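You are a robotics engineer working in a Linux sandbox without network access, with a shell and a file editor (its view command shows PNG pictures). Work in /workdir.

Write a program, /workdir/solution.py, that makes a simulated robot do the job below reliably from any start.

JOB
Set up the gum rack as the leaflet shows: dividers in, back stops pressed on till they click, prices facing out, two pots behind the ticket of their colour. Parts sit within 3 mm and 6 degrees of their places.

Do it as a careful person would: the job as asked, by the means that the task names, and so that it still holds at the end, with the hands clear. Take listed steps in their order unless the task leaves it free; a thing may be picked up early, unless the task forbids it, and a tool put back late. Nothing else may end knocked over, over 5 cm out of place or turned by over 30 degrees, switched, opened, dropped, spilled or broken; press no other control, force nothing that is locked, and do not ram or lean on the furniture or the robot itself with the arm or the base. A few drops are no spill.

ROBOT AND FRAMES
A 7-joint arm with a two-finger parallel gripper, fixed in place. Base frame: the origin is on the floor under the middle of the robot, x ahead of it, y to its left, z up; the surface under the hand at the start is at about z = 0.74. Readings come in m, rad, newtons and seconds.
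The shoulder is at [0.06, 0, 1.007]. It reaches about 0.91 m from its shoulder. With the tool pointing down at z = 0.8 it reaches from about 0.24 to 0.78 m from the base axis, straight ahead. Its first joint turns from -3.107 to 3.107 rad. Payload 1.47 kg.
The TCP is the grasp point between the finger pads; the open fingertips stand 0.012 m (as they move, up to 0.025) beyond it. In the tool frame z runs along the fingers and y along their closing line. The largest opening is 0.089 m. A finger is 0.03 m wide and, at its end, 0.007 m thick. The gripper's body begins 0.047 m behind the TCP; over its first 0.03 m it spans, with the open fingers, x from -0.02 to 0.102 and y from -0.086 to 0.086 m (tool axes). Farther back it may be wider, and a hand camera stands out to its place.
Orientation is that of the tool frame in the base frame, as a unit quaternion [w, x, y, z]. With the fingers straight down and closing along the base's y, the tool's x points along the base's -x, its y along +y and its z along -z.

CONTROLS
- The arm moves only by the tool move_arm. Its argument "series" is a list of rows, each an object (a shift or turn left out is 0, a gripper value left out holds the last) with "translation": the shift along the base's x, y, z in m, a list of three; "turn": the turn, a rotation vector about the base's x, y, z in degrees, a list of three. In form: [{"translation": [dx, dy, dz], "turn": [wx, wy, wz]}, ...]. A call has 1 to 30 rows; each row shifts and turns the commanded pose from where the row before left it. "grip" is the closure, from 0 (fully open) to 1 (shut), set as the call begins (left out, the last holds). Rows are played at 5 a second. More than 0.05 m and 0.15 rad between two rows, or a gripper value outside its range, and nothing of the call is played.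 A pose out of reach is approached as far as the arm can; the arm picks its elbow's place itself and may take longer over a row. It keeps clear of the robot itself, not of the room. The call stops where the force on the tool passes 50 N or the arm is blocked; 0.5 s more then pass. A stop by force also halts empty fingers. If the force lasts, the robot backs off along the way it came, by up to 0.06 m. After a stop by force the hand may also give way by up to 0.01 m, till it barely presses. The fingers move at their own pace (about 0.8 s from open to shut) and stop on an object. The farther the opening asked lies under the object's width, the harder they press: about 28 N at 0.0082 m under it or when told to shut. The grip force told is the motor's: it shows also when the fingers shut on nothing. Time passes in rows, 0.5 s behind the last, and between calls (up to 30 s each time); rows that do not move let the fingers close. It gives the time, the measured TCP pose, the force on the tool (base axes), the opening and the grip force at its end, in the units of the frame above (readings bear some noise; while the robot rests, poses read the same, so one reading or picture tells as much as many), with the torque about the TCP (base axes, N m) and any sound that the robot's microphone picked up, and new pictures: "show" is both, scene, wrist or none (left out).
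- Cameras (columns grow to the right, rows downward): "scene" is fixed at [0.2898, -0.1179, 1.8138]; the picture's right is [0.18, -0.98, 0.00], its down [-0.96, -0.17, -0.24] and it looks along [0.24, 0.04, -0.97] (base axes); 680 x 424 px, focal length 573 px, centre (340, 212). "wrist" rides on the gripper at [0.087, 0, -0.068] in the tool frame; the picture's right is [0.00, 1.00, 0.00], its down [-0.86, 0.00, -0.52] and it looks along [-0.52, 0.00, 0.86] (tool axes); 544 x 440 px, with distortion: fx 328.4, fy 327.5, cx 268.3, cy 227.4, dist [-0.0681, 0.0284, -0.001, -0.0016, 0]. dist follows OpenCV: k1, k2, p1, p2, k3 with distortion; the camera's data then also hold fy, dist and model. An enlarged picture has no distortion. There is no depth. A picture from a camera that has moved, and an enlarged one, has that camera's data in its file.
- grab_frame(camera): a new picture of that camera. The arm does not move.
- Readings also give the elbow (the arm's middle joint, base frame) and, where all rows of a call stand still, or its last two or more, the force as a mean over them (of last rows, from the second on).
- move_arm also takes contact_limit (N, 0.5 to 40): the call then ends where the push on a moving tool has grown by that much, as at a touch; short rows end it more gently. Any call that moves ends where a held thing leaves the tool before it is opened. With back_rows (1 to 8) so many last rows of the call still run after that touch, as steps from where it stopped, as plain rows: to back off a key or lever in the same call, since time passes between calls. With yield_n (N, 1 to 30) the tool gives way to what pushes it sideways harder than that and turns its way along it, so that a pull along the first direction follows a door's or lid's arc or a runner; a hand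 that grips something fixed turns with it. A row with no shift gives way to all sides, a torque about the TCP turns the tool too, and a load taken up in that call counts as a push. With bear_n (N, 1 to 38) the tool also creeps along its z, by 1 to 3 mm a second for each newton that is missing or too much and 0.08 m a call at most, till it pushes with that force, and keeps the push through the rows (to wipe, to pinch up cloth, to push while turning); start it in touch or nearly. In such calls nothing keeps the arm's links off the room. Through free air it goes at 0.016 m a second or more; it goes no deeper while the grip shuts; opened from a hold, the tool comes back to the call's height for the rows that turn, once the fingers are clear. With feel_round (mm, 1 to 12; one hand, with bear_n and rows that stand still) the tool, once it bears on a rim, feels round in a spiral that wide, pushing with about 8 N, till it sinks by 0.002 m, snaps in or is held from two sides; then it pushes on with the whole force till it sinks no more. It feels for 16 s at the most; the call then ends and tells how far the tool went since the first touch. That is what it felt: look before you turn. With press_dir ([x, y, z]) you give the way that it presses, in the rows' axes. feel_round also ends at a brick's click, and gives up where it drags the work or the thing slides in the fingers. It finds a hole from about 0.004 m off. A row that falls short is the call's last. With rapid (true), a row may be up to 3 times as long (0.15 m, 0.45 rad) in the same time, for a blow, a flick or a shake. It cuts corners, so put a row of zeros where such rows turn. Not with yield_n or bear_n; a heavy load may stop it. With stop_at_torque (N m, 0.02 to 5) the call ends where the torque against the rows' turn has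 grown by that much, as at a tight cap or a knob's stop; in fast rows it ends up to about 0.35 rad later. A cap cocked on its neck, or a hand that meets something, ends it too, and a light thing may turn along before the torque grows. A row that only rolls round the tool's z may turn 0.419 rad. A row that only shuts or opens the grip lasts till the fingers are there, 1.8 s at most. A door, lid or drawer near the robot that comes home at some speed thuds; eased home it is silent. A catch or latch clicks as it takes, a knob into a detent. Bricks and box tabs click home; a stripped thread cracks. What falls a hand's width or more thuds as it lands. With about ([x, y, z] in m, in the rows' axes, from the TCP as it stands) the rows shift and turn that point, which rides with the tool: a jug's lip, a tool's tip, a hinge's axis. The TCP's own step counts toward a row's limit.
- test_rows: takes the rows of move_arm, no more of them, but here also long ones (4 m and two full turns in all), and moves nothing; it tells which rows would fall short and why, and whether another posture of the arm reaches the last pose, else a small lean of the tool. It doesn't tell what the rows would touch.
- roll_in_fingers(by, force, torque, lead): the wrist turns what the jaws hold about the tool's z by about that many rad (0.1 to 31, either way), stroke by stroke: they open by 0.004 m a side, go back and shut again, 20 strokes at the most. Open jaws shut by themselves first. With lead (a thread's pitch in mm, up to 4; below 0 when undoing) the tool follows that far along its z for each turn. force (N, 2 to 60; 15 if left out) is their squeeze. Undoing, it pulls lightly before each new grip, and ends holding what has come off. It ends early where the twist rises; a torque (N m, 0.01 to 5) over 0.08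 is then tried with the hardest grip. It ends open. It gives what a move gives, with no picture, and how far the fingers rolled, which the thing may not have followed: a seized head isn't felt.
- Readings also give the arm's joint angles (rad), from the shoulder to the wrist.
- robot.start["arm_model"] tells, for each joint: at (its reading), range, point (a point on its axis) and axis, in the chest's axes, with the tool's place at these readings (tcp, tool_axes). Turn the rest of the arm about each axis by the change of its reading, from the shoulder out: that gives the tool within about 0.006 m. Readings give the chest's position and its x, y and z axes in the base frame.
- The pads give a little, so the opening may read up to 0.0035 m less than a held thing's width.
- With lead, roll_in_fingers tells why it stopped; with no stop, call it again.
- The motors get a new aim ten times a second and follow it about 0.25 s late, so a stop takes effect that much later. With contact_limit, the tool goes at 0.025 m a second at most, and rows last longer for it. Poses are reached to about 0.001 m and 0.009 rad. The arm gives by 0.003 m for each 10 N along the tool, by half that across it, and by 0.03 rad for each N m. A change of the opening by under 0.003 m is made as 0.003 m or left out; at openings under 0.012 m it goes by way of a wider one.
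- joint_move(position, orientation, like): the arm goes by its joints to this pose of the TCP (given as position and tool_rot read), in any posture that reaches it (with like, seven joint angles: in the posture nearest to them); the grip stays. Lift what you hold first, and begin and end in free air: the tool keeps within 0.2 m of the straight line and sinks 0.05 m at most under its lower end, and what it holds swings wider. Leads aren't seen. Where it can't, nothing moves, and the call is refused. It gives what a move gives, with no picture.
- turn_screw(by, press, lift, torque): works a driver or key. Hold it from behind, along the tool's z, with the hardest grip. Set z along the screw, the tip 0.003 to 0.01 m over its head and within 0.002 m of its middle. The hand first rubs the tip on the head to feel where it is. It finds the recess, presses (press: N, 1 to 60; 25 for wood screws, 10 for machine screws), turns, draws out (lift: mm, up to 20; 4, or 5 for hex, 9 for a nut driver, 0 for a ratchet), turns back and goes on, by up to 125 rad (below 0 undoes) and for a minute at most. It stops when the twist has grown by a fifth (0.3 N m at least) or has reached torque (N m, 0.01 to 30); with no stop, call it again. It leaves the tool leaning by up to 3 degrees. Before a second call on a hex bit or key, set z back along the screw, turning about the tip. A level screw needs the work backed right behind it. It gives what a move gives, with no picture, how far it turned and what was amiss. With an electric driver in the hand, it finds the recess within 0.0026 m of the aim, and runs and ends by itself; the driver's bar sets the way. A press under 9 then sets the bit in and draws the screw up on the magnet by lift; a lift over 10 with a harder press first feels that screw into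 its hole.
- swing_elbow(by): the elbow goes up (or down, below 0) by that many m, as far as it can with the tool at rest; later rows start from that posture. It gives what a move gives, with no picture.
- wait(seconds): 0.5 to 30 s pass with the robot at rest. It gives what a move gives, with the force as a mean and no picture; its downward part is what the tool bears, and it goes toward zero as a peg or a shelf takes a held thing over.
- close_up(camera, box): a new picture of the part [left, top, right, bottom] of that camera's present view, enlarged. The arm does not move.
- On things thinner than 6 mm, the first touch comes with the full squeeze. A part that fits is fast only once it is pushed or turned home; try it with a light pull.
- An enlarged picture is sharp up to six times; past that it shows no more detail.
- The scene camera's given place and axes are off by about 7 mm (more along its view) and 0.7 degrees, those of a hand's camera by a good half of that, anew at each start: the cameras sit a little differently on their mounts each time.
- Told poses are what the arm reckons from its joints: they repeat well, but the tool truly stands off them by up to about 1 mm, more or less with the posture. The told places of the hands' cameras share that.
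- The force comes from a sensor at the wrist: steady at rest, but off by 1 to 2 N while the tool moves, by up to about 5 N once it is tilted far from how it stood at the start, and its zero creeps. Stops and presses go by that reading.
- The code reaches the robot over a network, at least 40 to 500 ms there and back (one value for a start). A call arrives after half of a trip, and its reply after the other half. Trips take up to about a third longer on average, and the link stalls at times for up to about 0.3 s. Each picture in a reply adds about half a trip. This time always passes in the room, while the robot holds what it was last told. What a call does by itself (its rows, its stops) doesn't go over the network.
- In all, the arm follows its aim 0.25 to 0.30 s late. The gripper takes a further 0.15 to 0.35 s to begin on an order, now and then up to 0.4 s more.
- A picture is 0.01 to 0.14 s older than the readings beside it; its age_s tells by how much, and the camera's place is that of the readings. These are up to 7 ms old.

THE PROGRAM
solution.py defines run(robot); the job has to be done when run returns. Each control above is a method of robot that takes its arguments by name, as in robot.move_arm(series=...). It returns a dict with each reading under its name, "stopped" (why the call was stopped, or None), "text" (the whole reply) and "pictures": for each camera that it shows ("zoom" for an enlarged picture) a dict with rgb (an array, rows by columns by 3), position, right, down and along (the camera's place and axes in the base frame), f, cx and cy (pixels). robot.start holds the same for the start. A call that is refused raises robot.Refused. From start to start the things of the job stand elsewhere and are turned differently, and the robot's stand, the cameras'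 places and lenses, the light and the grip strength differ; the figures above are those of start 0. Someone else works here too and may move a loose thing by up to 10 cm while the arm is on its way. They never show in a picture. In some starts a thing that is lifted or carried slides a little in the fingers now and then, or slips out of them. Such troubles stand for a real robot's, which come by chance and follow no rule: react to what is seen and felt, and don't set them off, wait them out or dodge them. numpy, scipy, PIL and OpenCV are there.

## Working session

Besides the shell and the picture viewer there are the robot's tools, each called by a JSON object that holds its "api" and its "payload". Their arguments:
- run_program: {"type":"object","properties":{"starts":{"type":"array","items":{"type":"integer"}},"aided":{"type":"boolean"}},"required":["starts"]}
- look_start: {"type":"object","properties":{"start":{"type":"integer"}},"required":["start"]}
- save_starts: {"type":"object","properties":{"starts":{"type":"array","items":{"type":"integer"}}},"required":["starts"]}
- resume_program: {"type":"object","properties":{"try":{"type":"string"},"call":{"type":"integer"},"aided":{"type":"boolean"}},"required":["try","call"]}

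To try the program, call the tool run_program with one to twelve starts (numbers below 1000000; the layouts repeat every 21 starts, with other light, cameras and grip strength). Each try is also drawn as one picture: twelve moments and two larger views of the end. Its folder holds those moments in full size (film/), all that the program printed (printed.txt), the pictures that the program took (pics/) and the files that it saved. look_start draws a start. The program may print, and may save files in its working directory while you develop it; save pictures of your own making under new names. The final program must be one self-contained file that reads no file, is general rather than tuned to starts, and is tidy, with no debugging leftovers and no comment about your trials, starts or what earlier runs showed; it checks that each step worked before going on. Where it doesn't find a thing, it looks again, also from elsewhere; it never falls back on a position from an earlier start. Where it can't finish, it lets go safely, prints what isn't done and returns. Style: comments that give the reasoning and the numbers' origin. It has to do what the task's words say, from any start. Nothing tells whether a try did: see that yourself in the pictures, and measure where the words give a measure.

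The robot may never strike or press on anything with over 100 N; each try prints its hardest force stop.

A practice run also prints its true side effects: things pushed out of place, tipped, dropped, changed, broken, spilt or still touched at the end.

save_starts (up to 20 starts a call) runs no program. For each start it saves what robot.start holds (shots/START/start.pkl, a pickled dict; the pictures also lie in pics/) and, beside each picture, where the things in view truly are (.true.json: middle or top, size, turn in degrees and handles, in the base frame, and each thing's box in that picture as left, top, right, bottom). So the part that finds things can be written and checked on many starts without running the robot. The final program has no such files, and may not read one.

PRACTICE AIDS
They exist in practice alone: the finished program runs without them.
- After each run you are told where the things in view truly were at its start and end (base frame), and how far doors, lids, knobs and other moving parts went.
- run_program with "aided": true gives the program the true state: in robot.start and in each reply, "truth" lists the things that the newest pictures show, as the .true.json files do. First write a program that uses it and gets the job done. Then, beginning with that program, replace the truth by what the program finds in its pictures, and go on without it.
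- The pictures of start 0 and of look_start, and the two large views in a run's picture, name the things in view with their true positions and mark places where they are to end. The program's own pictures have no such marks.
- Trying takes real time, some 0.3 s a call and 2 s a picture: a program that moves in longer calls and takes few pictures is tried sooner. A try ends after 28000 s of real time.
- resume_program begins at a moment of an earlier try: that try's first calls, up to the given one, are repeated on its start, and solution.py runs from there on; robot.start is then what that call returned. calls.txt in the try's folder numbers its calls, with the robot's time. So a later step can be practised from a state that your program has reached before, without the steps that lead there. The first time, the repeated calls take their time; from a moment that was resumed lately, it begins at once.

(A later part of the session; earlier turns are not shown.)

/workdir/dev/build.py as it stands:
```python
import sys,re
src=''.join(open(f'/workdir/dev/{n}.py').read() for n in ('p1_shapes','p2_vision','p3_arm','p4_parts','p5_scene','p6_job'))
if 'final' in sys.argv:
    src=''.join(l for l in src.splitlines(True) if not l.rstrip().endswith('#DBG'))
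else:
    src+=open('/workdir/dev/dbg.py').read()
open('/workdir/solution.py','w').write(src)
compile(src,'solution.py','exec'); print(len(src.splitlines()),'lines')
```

```bash
cd /workdir/dev && python3 build.py && wc -l p*.py dbg.py ../solution.py && cat dbg.py && cat sum.sh
```

```text
2185 lines
   280 p1_shapes.py
   405 p2_vision.py
   280 p3_arm.py
   220 p4_parts.py
   326 p5_scene.py
   575 p6_job.py
    99 dbg.py
  2185 ../solution.py
  4370 total


DROPS = {}
DROPSEED = 0
DROPTILT = 0
DBG = {"n": 0, "save": False, "log": None, "tag": ""}
def log(*a):
    def f(v):
        if isinstance(v, np.ndarray) and v.shape == (4, 4):
            u = untwist(v); return "<" + " ".join(f"{x*1e3:.1f}" for x in u[:3]) + "|" + " ".join(f"{x/DEG:.1f}" for x in u[3:]) + ">"
        if isinstance(v, np.ndarray): return "[" + " ".join(f"{x:.2f}" for x in v.ravel()) + "]"
        if isinstance(v, (float, np.floating)): return f"{v:.2f}"
        return str(v)
    s = " ".join(f(v) for v in a)
    if DBG["log"] is None: print(s)
    else: DBG["log"].write(s + "\n"); DBG["log"].flush()
def dbg_fit(sights, x, agreement):
    DBG["n"] += 1
    if DBG["log"] is not None or DBG["save"]:
        log("   fit", DBG["n"], x[:6] * 1e3, "agree", agreement, [len(s.points) for s in sights])
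    if DBG["save"]:
        ims = []
        for s in sights:
            im = (255 * (s.view.rgb[:, :, ::-1] / 255) ** 0.7).astype(np.uint8); im = cv2.copyMakeBorder(im, 0, 600, 0, 0, 0)[:446].copy()
            ok = s.clear & (np.abs(s.misses(x)) < max(1.0, 0.3 * MM * s.scale))
            for u, o in zip(s.view.pixels(apply(s.place(x), s.points)), ok):
                cv2.circle(im, tuple(np.round(u).astype(int).tolist()), 1, (0, 255, 0) if o else (0, 0, 255), -1)
            ims.append(im)
        cv2.imwrite(f"{DBG['tag']}fit{DBG['n']:03d}.jpg", np.hstack(ims), [1, 80])
def dbg_start(robot):
    DBG["log"] = open("log.txt", "w"); DBG["save"] = True; DBG["truth"] = []; DBG["deck"] = None
def dbg_reply(arm, reply):
    DBG["time"] = reply.get("time")
    if DBG["log"] is None: return
    t = reply.get("text", "")
    extra = {k: v for k, v in reply.items() if k not in ('stopped','text','time','position','tool_rot','contact_force','mean force','ft_torque','gripper_width','grip_force','joint angles','elbow','pictures','truth','arm_model','chest position','chest axes') and 'joints allow' not in k}
    log("      t", reply.get("time"), np.array(reply["position"]) * 1e3, "w", reply["gripper_width"] * 1e3, "F", np.array(reply["contact_force"]), "j", np.array(reply["joint angles"]), reply.get("stopped") or "", extra or "")
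def dbg_truth(reply):
    if reply.get("truth") is not None: DBG["truth"] = [t for t in reply["truth"] if isinstance(t, dict)]
def dbg_near(kind, frame):
    h = max(p.corners[:, 2].max() + p.radius for p in kind.shape if p.corners is not None)
    c = apply(frame, (0, 0, h / 2)); key = kind.name.split()[-1]
    ts = [t for t in DBG.get("truth", []) if key in t["name"]]
    if not ts: return None
    t = min(ts, key=lambda t: norm(np.array(t["centre"]) - c))
    return (np.array(t["centre"]) - c) @ frame[:3, :3] * 1e3, t["yaw"], round(yaw_of(frame) / DEG, 1), t.get("tilt")
def dbg_cmp(kind, frame):
    r = dbg_near(kind, frame)
    if r: log("    truth-est", *r)
def dbg_seat(kind, seat):
    d = [t for t in DBG.get("truth", []) if t["name"] == "lane deck"]
    if d:
        r = dbg_near(kind, flat(*d[0]["centre"][:2], 0.74, d[0]["yaw"] * DEG) @ seat)
        if r: log("    truth-seat", *r)
def dbg_dump(kind, views, anchor, arm, scene, grip):
    if not DBG.get("dump", True): return
    import pickle
    DBG["k"] = DBG.get("k", 0) + 1
    pics = [dict(v.picture, rgb=cv2.imencode(".png", v.picture["rgb"])[1]) for v in views]
    pickle.dump(dict(name=kind.name, pics=pics, tool=arm.tool, w=arm.opening, mount=arm.mount, gain=[v.gain for v in views], anchor=anchor, pinch=grip.pinch, things=dbg_things(scene), truth=DBG["truth"]), open(f"held{DBG['k']:03d}.pkl", "wb"))
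def dbg_things(scene):
    shapes = [DECK, DIVIDER, BACK_STOP, DIVIDER_STAND, TICKET_STAND, *TICKETS.values(), *POTS.values()]
    return [([s is shape for s in shapes].index(True), p) for shape, p in scene.things()]
def dbg_shot(arm, tag):
    DBG["shot"] = DBG.get("shot", 0) + 1
    r = arm.robot.grab_frame(camera="wrist"); dbg_truth(r)
    log("  SHOT", tag, DBG["shot"], [(t["name"], t["centre"], t["yaw"], t.get("tilt")) for t in DBG["truth"] if norm(np.array(t["centre"]) - arm.tool[:3, 3]) < 0.07])
    cv2.imwrite(f"shot{DBG['shot']:03d}.jpg", r["pictures"]["wrist"]["rgb"][:, :, ::-1])
def dbg_stray(scene, kind, centre, known, views):
    import pickle
    DBG["s"] = DBG.get("s", 0) + 1
    pics = [dict(v.picture, rgb=cv2.imencode(".png", v.picture["rgb"])[1]) for v in views]
    shapes = [DECK, DIVIDER, BACK_STOP, DIVIDER_STAND, TICKET_STAND, *TICKETS.values(), *POTS.values()]
    index = lambda shape: [s is shape for s in shapes].index(True)
    pickle.dump(dict(name=kind.name, pics=pics, tools=[v.tool for v in views], w=scene.arm.opening, mount=scene.arm.mount, gain=[v.gain for v in views], centre=centre, level=scene.arm.level,
                     leaflet=scene.arm.leaflet, things=[(index(s), p) for s, p in scene.things()], truth=DBG["truth"]), open(f"stray{DBG['s']:03d}.pkl", "wb"))
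    if views: cv2.imwrite(f"stray{DBG['s']:03d}.jpg", np.hstack([v.rgb[:, :, ::-1] for v in views]))
def dbg_drop(job, goal):
    """Forced drops for testing: DROPS maps the number of a take to how it is dropped."""
    DBG["takes"] = DBG.get("takes", 0) + 1
    key = job.kind.name.split()[-1]
    if key not in DROPS or DBG.setdefault("dropped", {}).get(key): return
    DBG["count" + key] = DBG.get("count" + key, 0) + 1
    rng = np.random.default_rng(int(abs(job.arm.tool[0, 3]) * 1e5) + DROPSEED)
    if rng.random() > 0.5 and DBG["count" + key] < 3: return
    DBG["dropped"][key] = True
    arm = job.arm
    a, b = arm.aloft(arm.tool), arm.aloft(job.over(goal, 0))
    t = rng.uniform(*DROPS[key])
    mid = a.copy(); mid[:3, 3] = a[:3, 3] * (1 - t) + b[:3, 3] * t
    mid = arm.within_reach(mid)
    if DROPTILT: mid = pose(mid[:3, 3]) @ tipped(*rng.uniform(-DROPTILT, DROPTILT, 2)) @ pose(axes=mid[:3, :3])
    job.traces = [goal] + job.traces[-1:]
    arm.follow([a, arm.aloft(mid)])
    log("FORCED DROP", key, t, arm.tool)
    arm.load = []
    step = np.r_[unit(b[:3, 3] - a[:3, 3]) * 0.012, 0, 0, 0]
    arm.play([step] * 4, grip=float(1 - (arm.opening + 0.012) / FULL_OPENING))
    raise Slipped("forced")
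#!/bin/bash
for d in "$@"; do echo; echo "== $d $(grep -h calibrated $d/log.txt | tail -1| cut -c12-80)"; grep "^take\|  down\|^DONE\|truth-seat\|TROUBLE\|  felt\|  deck\|pressed\|^put\|SLID\|DECK MOVED\|^CONFIRM\|^FOUND\|^HUNT\|FORCED\|MOVED\|GONE" $d/log.txt | sed 's/stopped in row.*got//' | awk '/^take/{printf " |%s%s:",substr($2,1,1) ($3~/^</?"":substr($3,1,1)),($NF>3?int($NF+.5):"")} /^  down/{printf " %.1f",$2} /  felt/{printf " FELT%.1f",$2} /pressed/{if($4!="")printf " p%s",$3; else if ($3==38) printf " NOSNAP"} /^put/{if($2!="deck")printf " REST-%s/%d",$2,$NF} /SLID/{printf " SLID%s,%s,%s/%s",$2,$4,$6,$8} /DECK MOVED/{printf " DECKMOVED"} /visit.*(MOVED|GONE)/{printf " [%s]",$0} /^  deck/{if($NF<0.6)printf " d%s",$NF} /^CONFIRM/{if($(NF-1)<0.75||$NF!="True")printf " C%s%s",$(NF-1),substr($NF,1,1)} /^HUNT/{printf " H"} /^FOUND/{printf " FOUND"} /FORCED/{printf " FORCED"} /^DONE/{sub(/DONE [a-z ]*\[/,""); if($1*$1+$2*$2>1.5)printf " I%.1f,%.1f",$1,$2} /truth-seat/{sub(/\[/,""); if($2*$2+$3*$3>4)printf " T%.1f,%.1f",$2,$3} /TROUBLE SLIP/{printf " SLIP"; next} /TROUBLE/{printf " %s",$0}'; echo; tail -n 3 $d/printed.txt | cut -c1-200; done; echo
```

```bash
cd /workdir/dev && cat p6_job.py
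```

```text
# ---------------------------------------------------------------- planning a move

MOST_LEAN = 76 * DEG            # beyond this the wrist comes down on the table


@dataclass(eq=False)
class Pick:
    """A grip on a part that stands or lies at a pose."""
    part: np.ndarray
    grip: Grip
    cost: float = 0.0


@functools.cache
def hand_shape(opening):
    return finger_shape(opening) + HAND_BODY


def lean_cost(tool):
    """Upright is best; leaning, the camera had better be on the high side."""
    lean = lean_of(tool)
    return lean + lean ** 2 + 0.2 * (tool[2, 0] < -0.02)


class Planner:
    """Chooses how to grip a part, and where to take it with that grip."""

    def __init__(self, scene, kind, part):
        self.scene, self.arm, self.kind, self.part = scene, scene.arm, kind, part
        self.clutter, self.itself = Clutter(scene.pieces()), Clutter(bodies(kind.shape))
        self.bare = []
        self.pick_strain = functools.cache(self.pick_strain)
        self.onward_strain = functools.cache(self.onward_strain)

    def strain(self, tool, grip, load=None):
        """Like Arm.strain, for gripping or letting go here, with the way in and out."""
        arm, load = self.arm, moved(self.kind.shape, inv(grip.tool)) if load is None else load
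        shut, wide = hand_shape(grip.width + 2 * MM), hand_shape(grip.opening)
        if heights(shut, tool)[0] < arm.level + (-1.5 if grip.by_tips else 1) * MM:
            return np.inf
        total = arm.strain(tool, load)
        if total < np.inf:
            total += 0.3 * arm.strain(backed(tool), [])
        if total == np.inf:
            return total
        way = [backed(tool, HOVER * k / 3) for k in range(4)]
        way += [raised(backed(tool), k * 0.025) for k in (1, 2, 3)]
        # The hand's shape is drawn about 1.5 mm too large.
        room = 1.5 * MM + min([self.clutter.room(shut, tool)]
                              + [self.clutter.room(wide, each) for each in way])
        return total + 2 * shortfall(room, 5 * MM) if room > 0 else np.inf

    def pick_strain(self, pick):
        grip, tool = pick.grip, gripping(pick.part, pick.grip)
        if (self.itself.room(hand_shape(grip.width + 2 * MM), grip.tool) < 0
                or self.itself.room(hand_shape(grip.opening), inv(pick.part) @ tool) < 0):
            return np.inf
        return self.strain(tool, grip)

    def picks(self):
        """The grips that come from above, with the jaws not too far from level."""
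        found = []
        for twin, grip in itertools.product(self.kind.twins, self.kind.grips):
            tool = self.part @ twin @ grip.tool
            if lean_of(tool) < MOST_LEAN and abs(tool[2, 1]) < 0.75:
                turn = wrap(heading_of(tool) - self.arm.azimuth(tool[:3, 3]))
                cost = lean_cost(tool) * (1 + 3 * grip.by_tips) + 6 * abs(grip.roll) + 0.05 * abs(turn)
                found.append(Pick(self.part @ twin, grip, cost))
        return found

    def straight_in(self, goal):
        """The easiest pick with which the part can go to its goal, or None."""
        place = self.scene.pose_of(goal)
        at_goal = functools.cache(lambda grip: self.strain(place @ grip.tool, grip))

        def strain(pick):
            first = self.pick_strain(pick)
            return first if first == np.inf else first + at_goal(pick.grip)

        cost, pick = easiest([(pick.cost + lean_cost(pick.grip.tool), pick)
                              for pick in self.picks() if pick.grip.seats], strain)
        log("  direct", cost)  #DBG
        return pick

    def rests(self):
        """(cost, goals) for each attitude in which the part may be set down and gripped anew.
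        Upright is best. What cannot be stood up at once goes on end into the dividers' stand,
        or as it lies on to open ground."""
        scene, kind = self.scene, self.kind
        size = norm(corners_of(kind.shape) - middle_of(kind.shape), axis=1).max()
        self.bare = scene.bare_spots(self.part[:3, 3], size + 0.012)
        table = [(None, spot @ tipped(z=yaw)) for spot in self.bare for yaw in range(0, 360, 30)]
        rests = [(3 * is_flat(kind), np.eye(4), table), (20, pose(axes=self.part[:3, :3]), table)]
        if is_flat(kind):
            scene.take_stock(DIVIDERS)
            scene.forget(kind, self.part)
            self.clutter = Clutter(scene.pieces())
            slots = [(DIVIDERS, slot @ turn) for slot in DIVIDER_SLOTS for turn in (np.eye(4), HALF_TURN)
                     if all(apart(slot, full) > 0.015 for _, full in scene.inside[DIVIDERS])]
            rests += [(6 * bool(angle), tipped(y=angle), slots) for angle in (0, -90, 90)]
        else:
            # Let go from such a tilt, half of what topples them, they rock back on to their feet.
            tilt = 10 if is_pot(kind) else 20
            rests += [(0.6, tipped(*turn), table)
                      for turn in ((tilt, 0), (-tilt, 0), (0, tilt), (0, -tilt))]
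        return [(cost, [Goal(holder, seat, resting(kind.shape, turn), STAND_FIT) for holder, seat in places])
                for cost, turn, places in rests if places]

    def best_goal(self, grip, goals):
        """(cost, place) of the best of these places to leave the part with this grip."""
        options = []
        for goal in goals:
            place = self.scene.pose_of(goal)
            out, top = place[:2, 3] - self.arm.shoulder[:2], place[:2, 2]
            if apart(place, self.part) > 0.015 or np.abs(place - self.part)[:3, 2].max() > 0.3:
                # The next grip will come from the part's top, which had better face the robot.
                options.append((0.5 * apart(place, self.part) + 0.8 * (top @ unit(out) + norm(top)),
                                goal))
        return easiest(options, lambda goal: self.onward_strain(goal)
                       + self.strain(self.scene.pose_of(goal) @ grip.tool, grip))

    def onward_strain(self, goal):
        """The strain of gripping the part there again from above, either way round."""
        seat = self.scene.frame(goal.holder) @ goal.seat
        return min(2.0, max(self.arm.strain(seat @ hand((0, 0, 0.05), heading), [])
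                            for heading in (0, np.pi)))

    def by_way_of_rest(self, held=None):
        """(pick, goal) for setting the part down in a better way; `held` if it is in hand."""
        rests = self.rests()
        best_goal = functools.cache(lambda grip, rest: self.best_goal(grip, rests[rest][1]))
        options = [(pick.cost + cost + lean_cost(goals[0].rest @ pick.grip.tool), (pick, rest))
                   for pick in ([held] if held else self.picks())
                   for rest, (cost, goals) in enumerate(rests)
                   if lean_of(goals[0].rest @ pick.grip.tool) < MOST_LEAN]

        def strain(option):
            pick, rest = option
            first = 0.0 if held else self.pick_strain(pick)
            return first if first == np.inf else first + best_goal(pick.grip, rest)[0]

        cost, option = easiest(options, strain)
        log("  by rest", cost, len(options), option and option[1])  #DBG
        return (option[0], best_goal(option[0].grip, option[1])[1]) if option else (None, None)

    def way_out(self):
        """(tool, shift) for dragging a part that is too hemmed in or too far to be gripped."""
        arm, shape, part = self.arm, self.kind.shape, self.part
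        middle, points = apply(part, middle_of(shape)), apply(part, edge_points(shape, 2 * MM))
        spans = norm(points[:, :2] - middle[:2], axis=1)
        tip = (*middle[:2], points[spans < max(0.025, spans.min() + MM), 2].max())
        options = []
        for angle, length in itertools.product(ALL_ROUND, (0.04, 0.08)):
            shift = length * np.array([np.cos(angle), np.sin(angle), 0])
            rooms = [min(self.clutter.room(shape, place), arm.clearance(place, shape, hand=False))
                     for place in (pose(shift * t) @ part for t in np.linspace(0, 1, 9))]
            if min(rooms) > min(rooms[0], 3 * MM) - MM:
                onward = min((apart(pose(middle + shift), spot) for spot in self.bare), default=1)
                options += [(shortfall(rooms[-1], 0.04) + 8 * onward + lean + 0.1 * abs(turn),
                             (hand(tip, arm.azimuth(tip) + turn, lean) @ flat(0, 0, -finger_reach(0)), shift))
                            for turn in np.arange(-90, 91, 30) * DEG for lean in np.arange(0, 46, 15) * DEG]
        touch = Grip(np.eye(4), np.zeros(3), 0.0, 0.0, False, True)
        _, option = easiest(options, lambda option: sum(
            self.strain(raised(pose(option[1] * t) @ option[0], 0.008), touch, []) for t in (0, 0.5, 1)) / 3)
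        if option is None:
            raise Trouble(f"there is no way to move the {self.kind.name}")
        return option


# ---------------------------------------------------------------- the job

class Job:
    """Takes the parts and puts them in, one by one."""

    def __init__(self, robot):
        self.arm = Arm(robot)
        self.scene = Scene(self.arm)
        self.kind = None            # of the part that is being worked on
        self.traces = []            # goals at which it may be, the likeliest first
        self.last = None            # its last known pose, once it has been handled
        self.grip = None            # while it is held
        self.held = None            # its pose in the tool frame, as last measured ...
        self.anchor = None          # ... and as the pads hold it, by all that is known

    def hold(self, held):
        self.held, self.arm.load = held, moved(self.kind.shape, held)

    # ---- taking a part

    def approach(self, tool):
        if not self.arm.creep(tool):
            self.arm.follow([backed(self.arm.tool, 0.02)])
            raise Trouble("the hand met something on its way down")

    def take(self, pick):
        arm, kind, grip = self.arm, self.kind, pick.grip
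        log("take", kind.name, pick.part, "grip", grip.tool, grip.width * 1e3, grip.roll / DEG, "lean", lean_of(pick.part @ grip.tool) / DEG)  #DBG
        arm.grip(grip.opening)
        hover = backed(gripping(pick.part, grip))
        arm.travel(hover)
        self.approach(hover)
        foot = (*apply(pick.part, grip.pinch)[:2], heights(kind.shape, pick.part)[0])
        rocks = is_flat(kind) and abs(pick.part[2, 1]) < 0.2
        spread = (2 * MM, 2 * MM, 0.4 * MM, 0.03 if rocks else 0.002, 0.002, 0.05)
        part, agreement = measure([arm.look()], kind.shape, pick.part, spread, 4 * MM,
                                  self.scene.pieces(), about=hand(foot, heading_of(hover)))
        log("  hover", part, untwist(inv(pick.part) @ part) * 1e3, agreement)  #DBG
        dbg_cmp(kind, part)  #DBG
        if agreement < 0.55:
            raise Trouble(f"the {kind.name} is not where it was")
        goal = gripping(part, grip)
        arm.follow([backed(goal)])
        self.approach(goal)
        if np.abs(step_between(arm.tool, goal) / GRID).max() > 0.7:
            arm.follow([goal])
        log("  at grasp", step_between(arm.tool, goal) * 1e3, arm.joints)  #DBG
        if np.abs(step_between(arm.tool, goal) / GRID).max() > 3:
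            raise Trouble(f"the hand does not get to the {kind.name}")
        self.traces, self.last = [Goal(None, flat(*foot), pose(-np.array(foot)) @ part)], part
        arm.grip(0)
        log("  gripped", arm.opening * 1e3)  #DBG
        if not -4 * MM < arm.opening - grip.width < 2.5 * MM or arm.opening < 2 * MM:
            self.let_go(grip.opening)
            raise Trouble(f"the fingers did not close on the {kind.name}")
        # The pads centre the part and turn it flat; along them it stays as it stood.
        pads = pose(apply(inv(grip.tool), grip.pinch))
        off = untwist(inv(pads) @ inv(arm.tool) @ part @ grip.tool @ pads)
        self.grip, arm.load_width = grip, grip.width
        self.anchor = pads @ twist(off * (1, 0, 1, 0, 1, 0)) @ inv(pads) @ inv(grip.tool)
        self.hold(self.anchor)
        self.lift()
        arm.headroom = HEADROOM

    def lift(self):
        """Draws the part out gently, lest the deck or a stand come up with it. A touch is
        also reported where a push ends, so only a pull counts."""
        arm = self.arm
        goal = arm.within_reach(raised(arm.tool, 0.02), 2 * MM)
        for _ in range(4):
            free = arm.creep(goal)
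            log("  lifted", arm.opening * 1e3, arm.stopped, arm.force)  #DBG
            if free:
                return
            if arm.force[2] < -TOUCH:
                break
        self.let_go()
        raise Trouble(f"the {self.kind.name} is stuck")

    def let_go(self, opening=None):
        arm = self.arm
        self.grip, arm.load = None, []
        arm.grip(arm.opening + WIDER if opening is None else opening)
        arm.follow([backed(arm.tool)], 0.012)
        arm.follow([arm.aloft(arm.tool)])
        arm.grip(FULL_OPENING)

    # ---- putting it in

    def foot(self, goal):
        """The frame at the held part's foot, which is to meet the goal's seat."""
        return self.arm.tool @ self.held @ inv(goal.rest)

    def seat(self, goal):
        return self.scene.frame(goal.holder) @ goal.seat

    def height(self, goal):
        return self.foot(goal)[2, 3] - self.seat(goal)[2, 3]

    def over(self, goal, height):
        """The tool's pose with the part this high over its goal."""
        return raised(self.scene.pose_of(goal), height) @ inv(self.held)

    def held_pose(self, views):
        """(pose, agreement) of the part in the fingers. The pads hold it centred and flat, but
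        it can slide and tip between them. One camera hardly tells depth, so the depth that
        is known is kept until the picture speaks against it."""
        kind, tool, covers = self.kind, self.arm.tool, self.scene.pieces()
        start = tool @ self.anchor
        about = pose(apply(start, self.grip.pinch), hand((0, 0, 0), heading_of(tool))[:3, :3])

        def fitted(guess, spread=(MM, 0.3 * MM, 0.4 * MM, 0.002, 0.006, 0.005), slack=2 * MM):
            return measure(views, kind.shape, guess, spread, slack, covers, about,
                           swell=0.15 * MM * is_flat(kind))

        part, agreement = fitted(start)
        shift = untwist(inv(about) @ part @ inv(start) @ about)
        log("  held", shift * 1e3, agreement)  #DBG
        in_place = (np.abs(shift[::2]) < (1.5 * MM, 1.5 * MM, 0.025)).all()
        if in_place and agreement > 0.85:
            return part, agreement
        # Things slide down rather than sideways, and slide or tip a little rather than far.
        best = agreement + 0.06 if in_place else 0.0
        changes = [(slide, 0) for slide in (0, 4, 8, 12, 16)]
        changes += [(4, side * tip) for tip in range(6, 91, 6) for side in (-1, 1)]
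        for slide, tip in changes:
            if tip and best > 0.75:
                break
            guess = about @ flat(0, 0, slide * MM) @ tipped(y=tip) @ inv(about) @ start
            slid, _ = fitted(guess, (MM, FIXED, 5 * MM, FIXED, 0.04, FIXED), (4 if tip else 3) * MM)
            other, its_agreement = fitted(slid)
            if its_agreement > max(best, 0.7 if tip else 0.55):
                best, self.anchor = its_agreement + 0.02, inv(tool) @ slid
                part, agreement = other, its_agreement
                log("  SLID", untwist(inv(about) @ part @ inv(start) @ about) * 1e3, agreement)  #DBG
        return part, agreement

    def see_held(self, goal):
        """Measures the part in the fingers. Returns the views, or None if it is not made out."""
        arm = self.arm
        aim = apply(self.foot(goal), (0, 0, 0.02)) + 0.025 * arm.tool[:3, 0]
        views = [arm.look(), arm.look(3, aim)]
        for view in views:
            view.in_hand = finger_shape(arm.opening)
        dbg_dump(self.kind, views, self.anchor, arm, self.scene, self.grip)  #DBG
        part, agreement = self.held_pose(views)
        dbg_cmp(self.kind, part)  #DBG
        if agreement < 0.55:
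            arm.play([STILL])       # the opening tells whether it is still there
            return None
        self.hold(inv(arm.tool) @ part)
        for view in views:
            view.in_hand += arm.load
        return views

    def carry(self, goal):
        """Carries the part high over its goal, following the holder if that has been moved."""
        for _ in range(4):
            planned = self.over(goal, 0)
            self.arm.travel(planned)
            views = self.see_held(goal)
            if norm(step_between(planned, self.over(goal, 0))[3:]) > 12 * DEG:
                raise Trouble(f"the {self.kind.name} has tipped in the fingers")
            if goal.holder is None:
                return
            if views is None:
                raise Trouble(f"the {self.kind.name} cannot be made out in the fingers")
            if not self.scene.see(goal.holder, views[:1]):
                log("DECK MOVED?")  #DBG
                self.scene.visit(goal.holder)
            elif apart(planned, self.over(goal, 0)) < 8 * MM:
                return
        raise Trouble(f"the {goal.holder.name} cannot be made out under the hand")

    def line_up(self, goal, seat):
        """Steps the arm on its grid until the part's marks are over their places. Tilting
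        by one step moves the part's foot by about half a millimetre, which fills the gaps."""
        arm, play = self.arm, np.array(goal.fit.play) * MM
        marks = np.array(goal.fit.marks) * MM
        marks = np.vstack([marks, marks + (0, 0, 12 * MM)])
        near = np.insert(list(itertools.product((-1, 0, 1), repeat=5)), 2, 0, axis=1)
        for _ in range(8):
            exact = step_between(arm.tool, seat @ goal.rest @ inv(self.held)) * (1, 1, 0, 1, 1, 1)
            steps = np.vstack([STILL, (np.round(exact / GRID) + near) * GRID])
            points = apply(self.foot(goal), marks)
            after = points + steps[:, None, :3] + np.cross(steps[:, None, 3:], points - arm.tool[:3, 3])
            miss = np.abs(apply(inv(seat), after) - marks)[..., :2] / play
            costs = miss.max(axis=(1, 2)) + 5 * norm(steps[:, 3:] - exact[3:], axis=1)
            log("  line", costs[0], costs.min(), steps[costs.argmin()] / GRID)  #DBG
            if costs[0] < max(0.45, costs.min() + 0.1):
                return
            arm.follow([stepped(arm.tool, steps[costs.argmin()])])

    def lower(self, goal, depth):
        """Lowers the part until it touches, slowly where a touch is to be expected."""
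        for height, pace in ((depth - 3 * MM, 1.5 * MM), (4 * MM, 4 * MM), (-8 * MM, 1.5 * MM)):
            if not self.arm.creep(raised(self.arm.tool, height - self.height(goal)), pace):
                break
        log("  down", self.height(goal) * 1e3, self.arm.stopped, untwist(inv(self.seat(goal)) @ self.foot(goal)) * 1e3)  #DBG

    def press(self, goal):
        """Presses a back stop on, no harder than it takes to make it click. The arm gives
        outwards by a third of what it gives upwards, so for a straight push it aims inwards."""
        arm = self.arm
        way = unit(arm.drawn_in(pose((*arm.tool[:2, 3], -1)), 0.3)[:3, 3] - (*arm.tool[:2, 3], 0))
        for force in (12, 20, 28, 34, 38, 38):
            arm.play([STILL] * 5, bear_n=force, press_dir=way.tolist())
            log("  pressed", self.height(goal) * 1e3, force, arm.sounds)  #DBG
            if self.clicked():
                return

    def clicked(self):
        return self.kind is A_STOP and "snap" in self.arm.sounds

    def insert(self, goal):
        """Puts the part into the deck or a stand. Where it catches it is measured afresh,
        and then felt in."""
        arm, depth = self.arm, goal.fit.depth * MM
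        for attempt, aside in enumerate(np.array([0, 0, 0.9, -0.9, 0]) * MM):
            self.carry(goal)
            free = arm.creep(self.over(goal, depth + 4 * MM))
            views = self.see_held(goal)
            if (free and views and self.scene.see(goal.holder, views, 0.4)
                    and self.height(goal) > depth + 2 * MM):
                self.line_up(goal, self.seat(goal) @ flat(0, aside))
                self.lower(goal, depth)
                caught = self.height(goal) - depth
                if caught > -4 * MM and not is_pot(self.kind):
                    if caught < 6 * MM:     # it stands on the rim, which tells how deep it is held
                        self.anchor = inv(arm.tool) @ raised(arm.tool @ self.held, -caught)
                        self.hold(self.anchor)
                    if attempt:
                        arm.play([STILL] * 5, bear_n=8, feel_round=3, press_dir=[0, 0, -1])
                        log("  felt", self.height(goal) * 1e3, arm.stopped, untwist(inv(self.seat(goal)) @ self.foot(goal)) * 1e3)  #DBG
                if self.kind is A_STOP:
                    if self.height(goal) < depth - 2 * MM:
                        self.press(goal)
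                elif self.height(goal) < 8 * MM:
                    return
            if self.clicked():
                return
            self.lift()
        raise Trouble(f"the {self.kind.name} does not go in")

    def put(self, goal):
        arm = self.arm
        log("put", goal.holder and goal.holder.name, self.scene.pose_of(goal), "lean", lean_of(self.over(goal, 0)) / DEG)  #DBG
        self.traces = [goal] + self.traces[-1:]
        if goal.holder is None:
            self.carry(goal)
            if not arm.creep(self.over(goal, 0.02)):
                self.lift()
                raise Trouble("the table is not bare there")
            self.see_held(goal)
            arm.creep(self.over(goal, 0.012))
            self.lower(goal, 0.012)
            dbg_shot(arm, "rest")  #DBG
        else:
            self.insert(goal)
        self.traces, self.last = [goal], arm.tool @ self.held
        arm.headroom = max(HEADROOM, heights(self.kind.shape, self.last)[1] - arm.level + 0.012)
        self.let_go()

    def drag(self, tool, shift):
        """Draws a part out into the open, with the shut fingertips pressed lightly on it."""
        arm = self.arm
        log("DRAG", self.kind.name, tool, shift * 1e3)  #DBG
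        arm.grip(0)
        arm.travel(tool)
        self.approach(raised(tool, 0.015))
        self.traces, self.last = [], pose(shift) @ self.last
        if not arm.creep(raised(tool, -0.015), 2 * MM):
            count = int(norm(shift) / (4 * MM))
            arm.play([np.r_[shift / count, 0, 0, 0]] * count, bear_n=3, press_dir=[0, 0, -1])
        dbg_shot(arm, "drag")  #DBG
        arm.follow([raised(arm.tool, 0.01)], 3 * MM)
        arm.follow([arm.aloft(arm.tool)])
        arm.grip(FULL_OPENING)

    def set_aside(self):
        """Frees the hand by setting the held part down at a safe place."""
        part, grip = self.arm.tool @ self.held, replace(self.grip, tool=inv(self.held))
        _, goal = Planner(self.scene, self.kind, part).by_way_of_rest(Pick(part, grip))
        if goal is None:
            raise Trouble(f"there is no place to set the {self.kind.name} down")
        self.put(goal)

    def note_slip(self):
        """A part that falls at a place where it was meant to be may well have landed there.
        It may also stand higher than anything else, up to a divider's length."""
        self.last = self.arm.tool @ self.held
        log("TROUBLE SLIP", self.kind.name, self.last, self.arm.sounds)  #DBG
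        print("slip", self.kind.name, self.last[:3, 3].round(3), self.arm.sounds)  #DBG
        self.traces = [goal for goal in self.traces if apart(self.scene.pose_of(goal), self.last) < 0.03]
        self.arm.headroom = 0.18
        self.let_go()

    # ---- a step

    def find(self):
        """The pose of the part that is being worked on, or else of a fresh one."""
        scene, kind, part = self.scene, self.kind, None
        if self.last is None:
            with contextlib.suppress(Trouble):
                goal = scene.locate(kind)
                part = scene.pose_of(goal)
                scene.forget(kind, part)
                part = scene.confirm(kind, goal) if is_ticket(kind) else part
        for goal in self.traces:
            part = scene.confirm(kind, goal) if part is None else part
        if part is None:
            part = scene.hunt(kind, None if self.last is None else self.last[:3, 3])
            log("FOUND", kind.name, part)  #DBG
            dbg_cmp(kind, part)  #DBG
            self.traces, self.last = [], part
        scene.forget(kind, part)
        self.arm.headroom = max(HEADROOM, heights(kind.shape, part)[1] - self.arm.level + 0.012)
        return part

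    def is_seated(self, part, goal):
        """The job allows 3 mm and 6 degrees; 0.6 mm is left for the error of measuring."""
        marks = np.array(goal.fit.marks) * MM
        miss = min(norm(apply(part @ twin, marks) - apply(self.seat(goal), marks), axis=1).max()
                   for twin in self.kind.twins)
        log("  seated?", miss * 1e3, tilt_of(part) / DEG)  #DBG
        return miss < 2.4 * MM and tilt_of(part) < 6 * DEG

    def fit_part(self, kind, goal, check=False):
        """Works on one part until it is seen in its place. With `check` it should be there."""
        arm, scene, reason = self.arm, self.scene, "it does not stay in its place"
        self.kind, self.traces, self.last, arm.sounds = kind, [], None, ""
        if check:
            self.traces, self.last = [goal], scene.pose_of(goal)
            scene.forget(kind, self.last)
        for _ in range(14):
            try:
                if self.grip and self.clicked():
                    self.let_go()
                if self.grip:
                    self.set_aside()
                part = scene.pose_of(goal) if self.clicked() else self.find()
                if self.clicked() if kind is A_STOP else self.is_seated(part, goal):
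                    scene.inside[THE_DECK].append((kind.shape, inv(scene.frame(THE_DECK)) @ part))
                    log("DONE", kind.name, untwist(inv(self.seat(goal)) @ part) * 1e3)  #DBG
                    dbg_seat(kind, goal.seat)  #DBG
                    return
                planner = Planner(scene, kind, part)
                pick, target = planner.straight_in(goal), goal
                if pick is None:
                    pick, target = planner.by_way_of_rest()
                if pick is None:
                    self.last = part
                    self.drag(*planner.way_out())
                    continue
                self.take(pick)
                dbg_drop(self, goal)  #DBG
                self.put(target)
            except Slipped:
                self.note_slip()
            except (Trouble, arm.robot.Refused) as trouble:
                log("TROUBLE", trouble)  #DBG
                reason = trouble
        raise Trouble(reason)

    def get_ready(self):
        """Calibrates the camera, finds everything, and returns the leaflet's steps."""
        arm, scene = self.arm, self.scene
        arm.sit_up(arm.outlook(arm.azimuth(arm.tool[:3, 3])))
        fingers = scene.see_fingers()
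        lanes = scene.read_leaflet(scene.survey())
        if not any(scene.calibrate(fingers) for _ in range(3)):
            raise Trouble("the camera cannot be calibrated on the deck")
        return steps_for(lanes)

    def give_up(self):
        """Leaves the hand empty and clear of everything."""
        arm = self.arm
        for _ in range(2):
            with contextlib.suppress(Trouble, arm.robot.Refused):
                if self.grip:
                    self.set_aside()
        if self.grip:
            with contextlib.suppress(Slipped):
                arm.creep(raised(arm.tool, arm.level - heights(self.kind.shape, arm.tool @ self.held)[0]))
            self.let_go()
        arm.follow([arm.aloft(arm.tool)])


def run(robot):
    dbg_start(robot)  #DBG
    job, to_do = Job(robot), None
    try:
        steps = job.get_ready()
        # What merely stands in the deck can be nudged by later parts, so it is checked again.
        to_do = [(kind, goal, False) for kind, goal in steps]
        to_do += [(kind, goal, True) for kind, goal in steps if is_ticket(kind) or is_pot(kind)]
        while to_do:
            job.fit_part(*to_do[0])
            del to_do[0]
        print("The rack is set up.")
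    except (Trouble, robot.Refused) as trouble:
        job.give_up()
        names = [kind.name for kind, _, check in to_do or () if check == to_do[0][2]]
        print(f"Not done: {', '.join(names) or 'the whole rack'} ({trouble}).")
```

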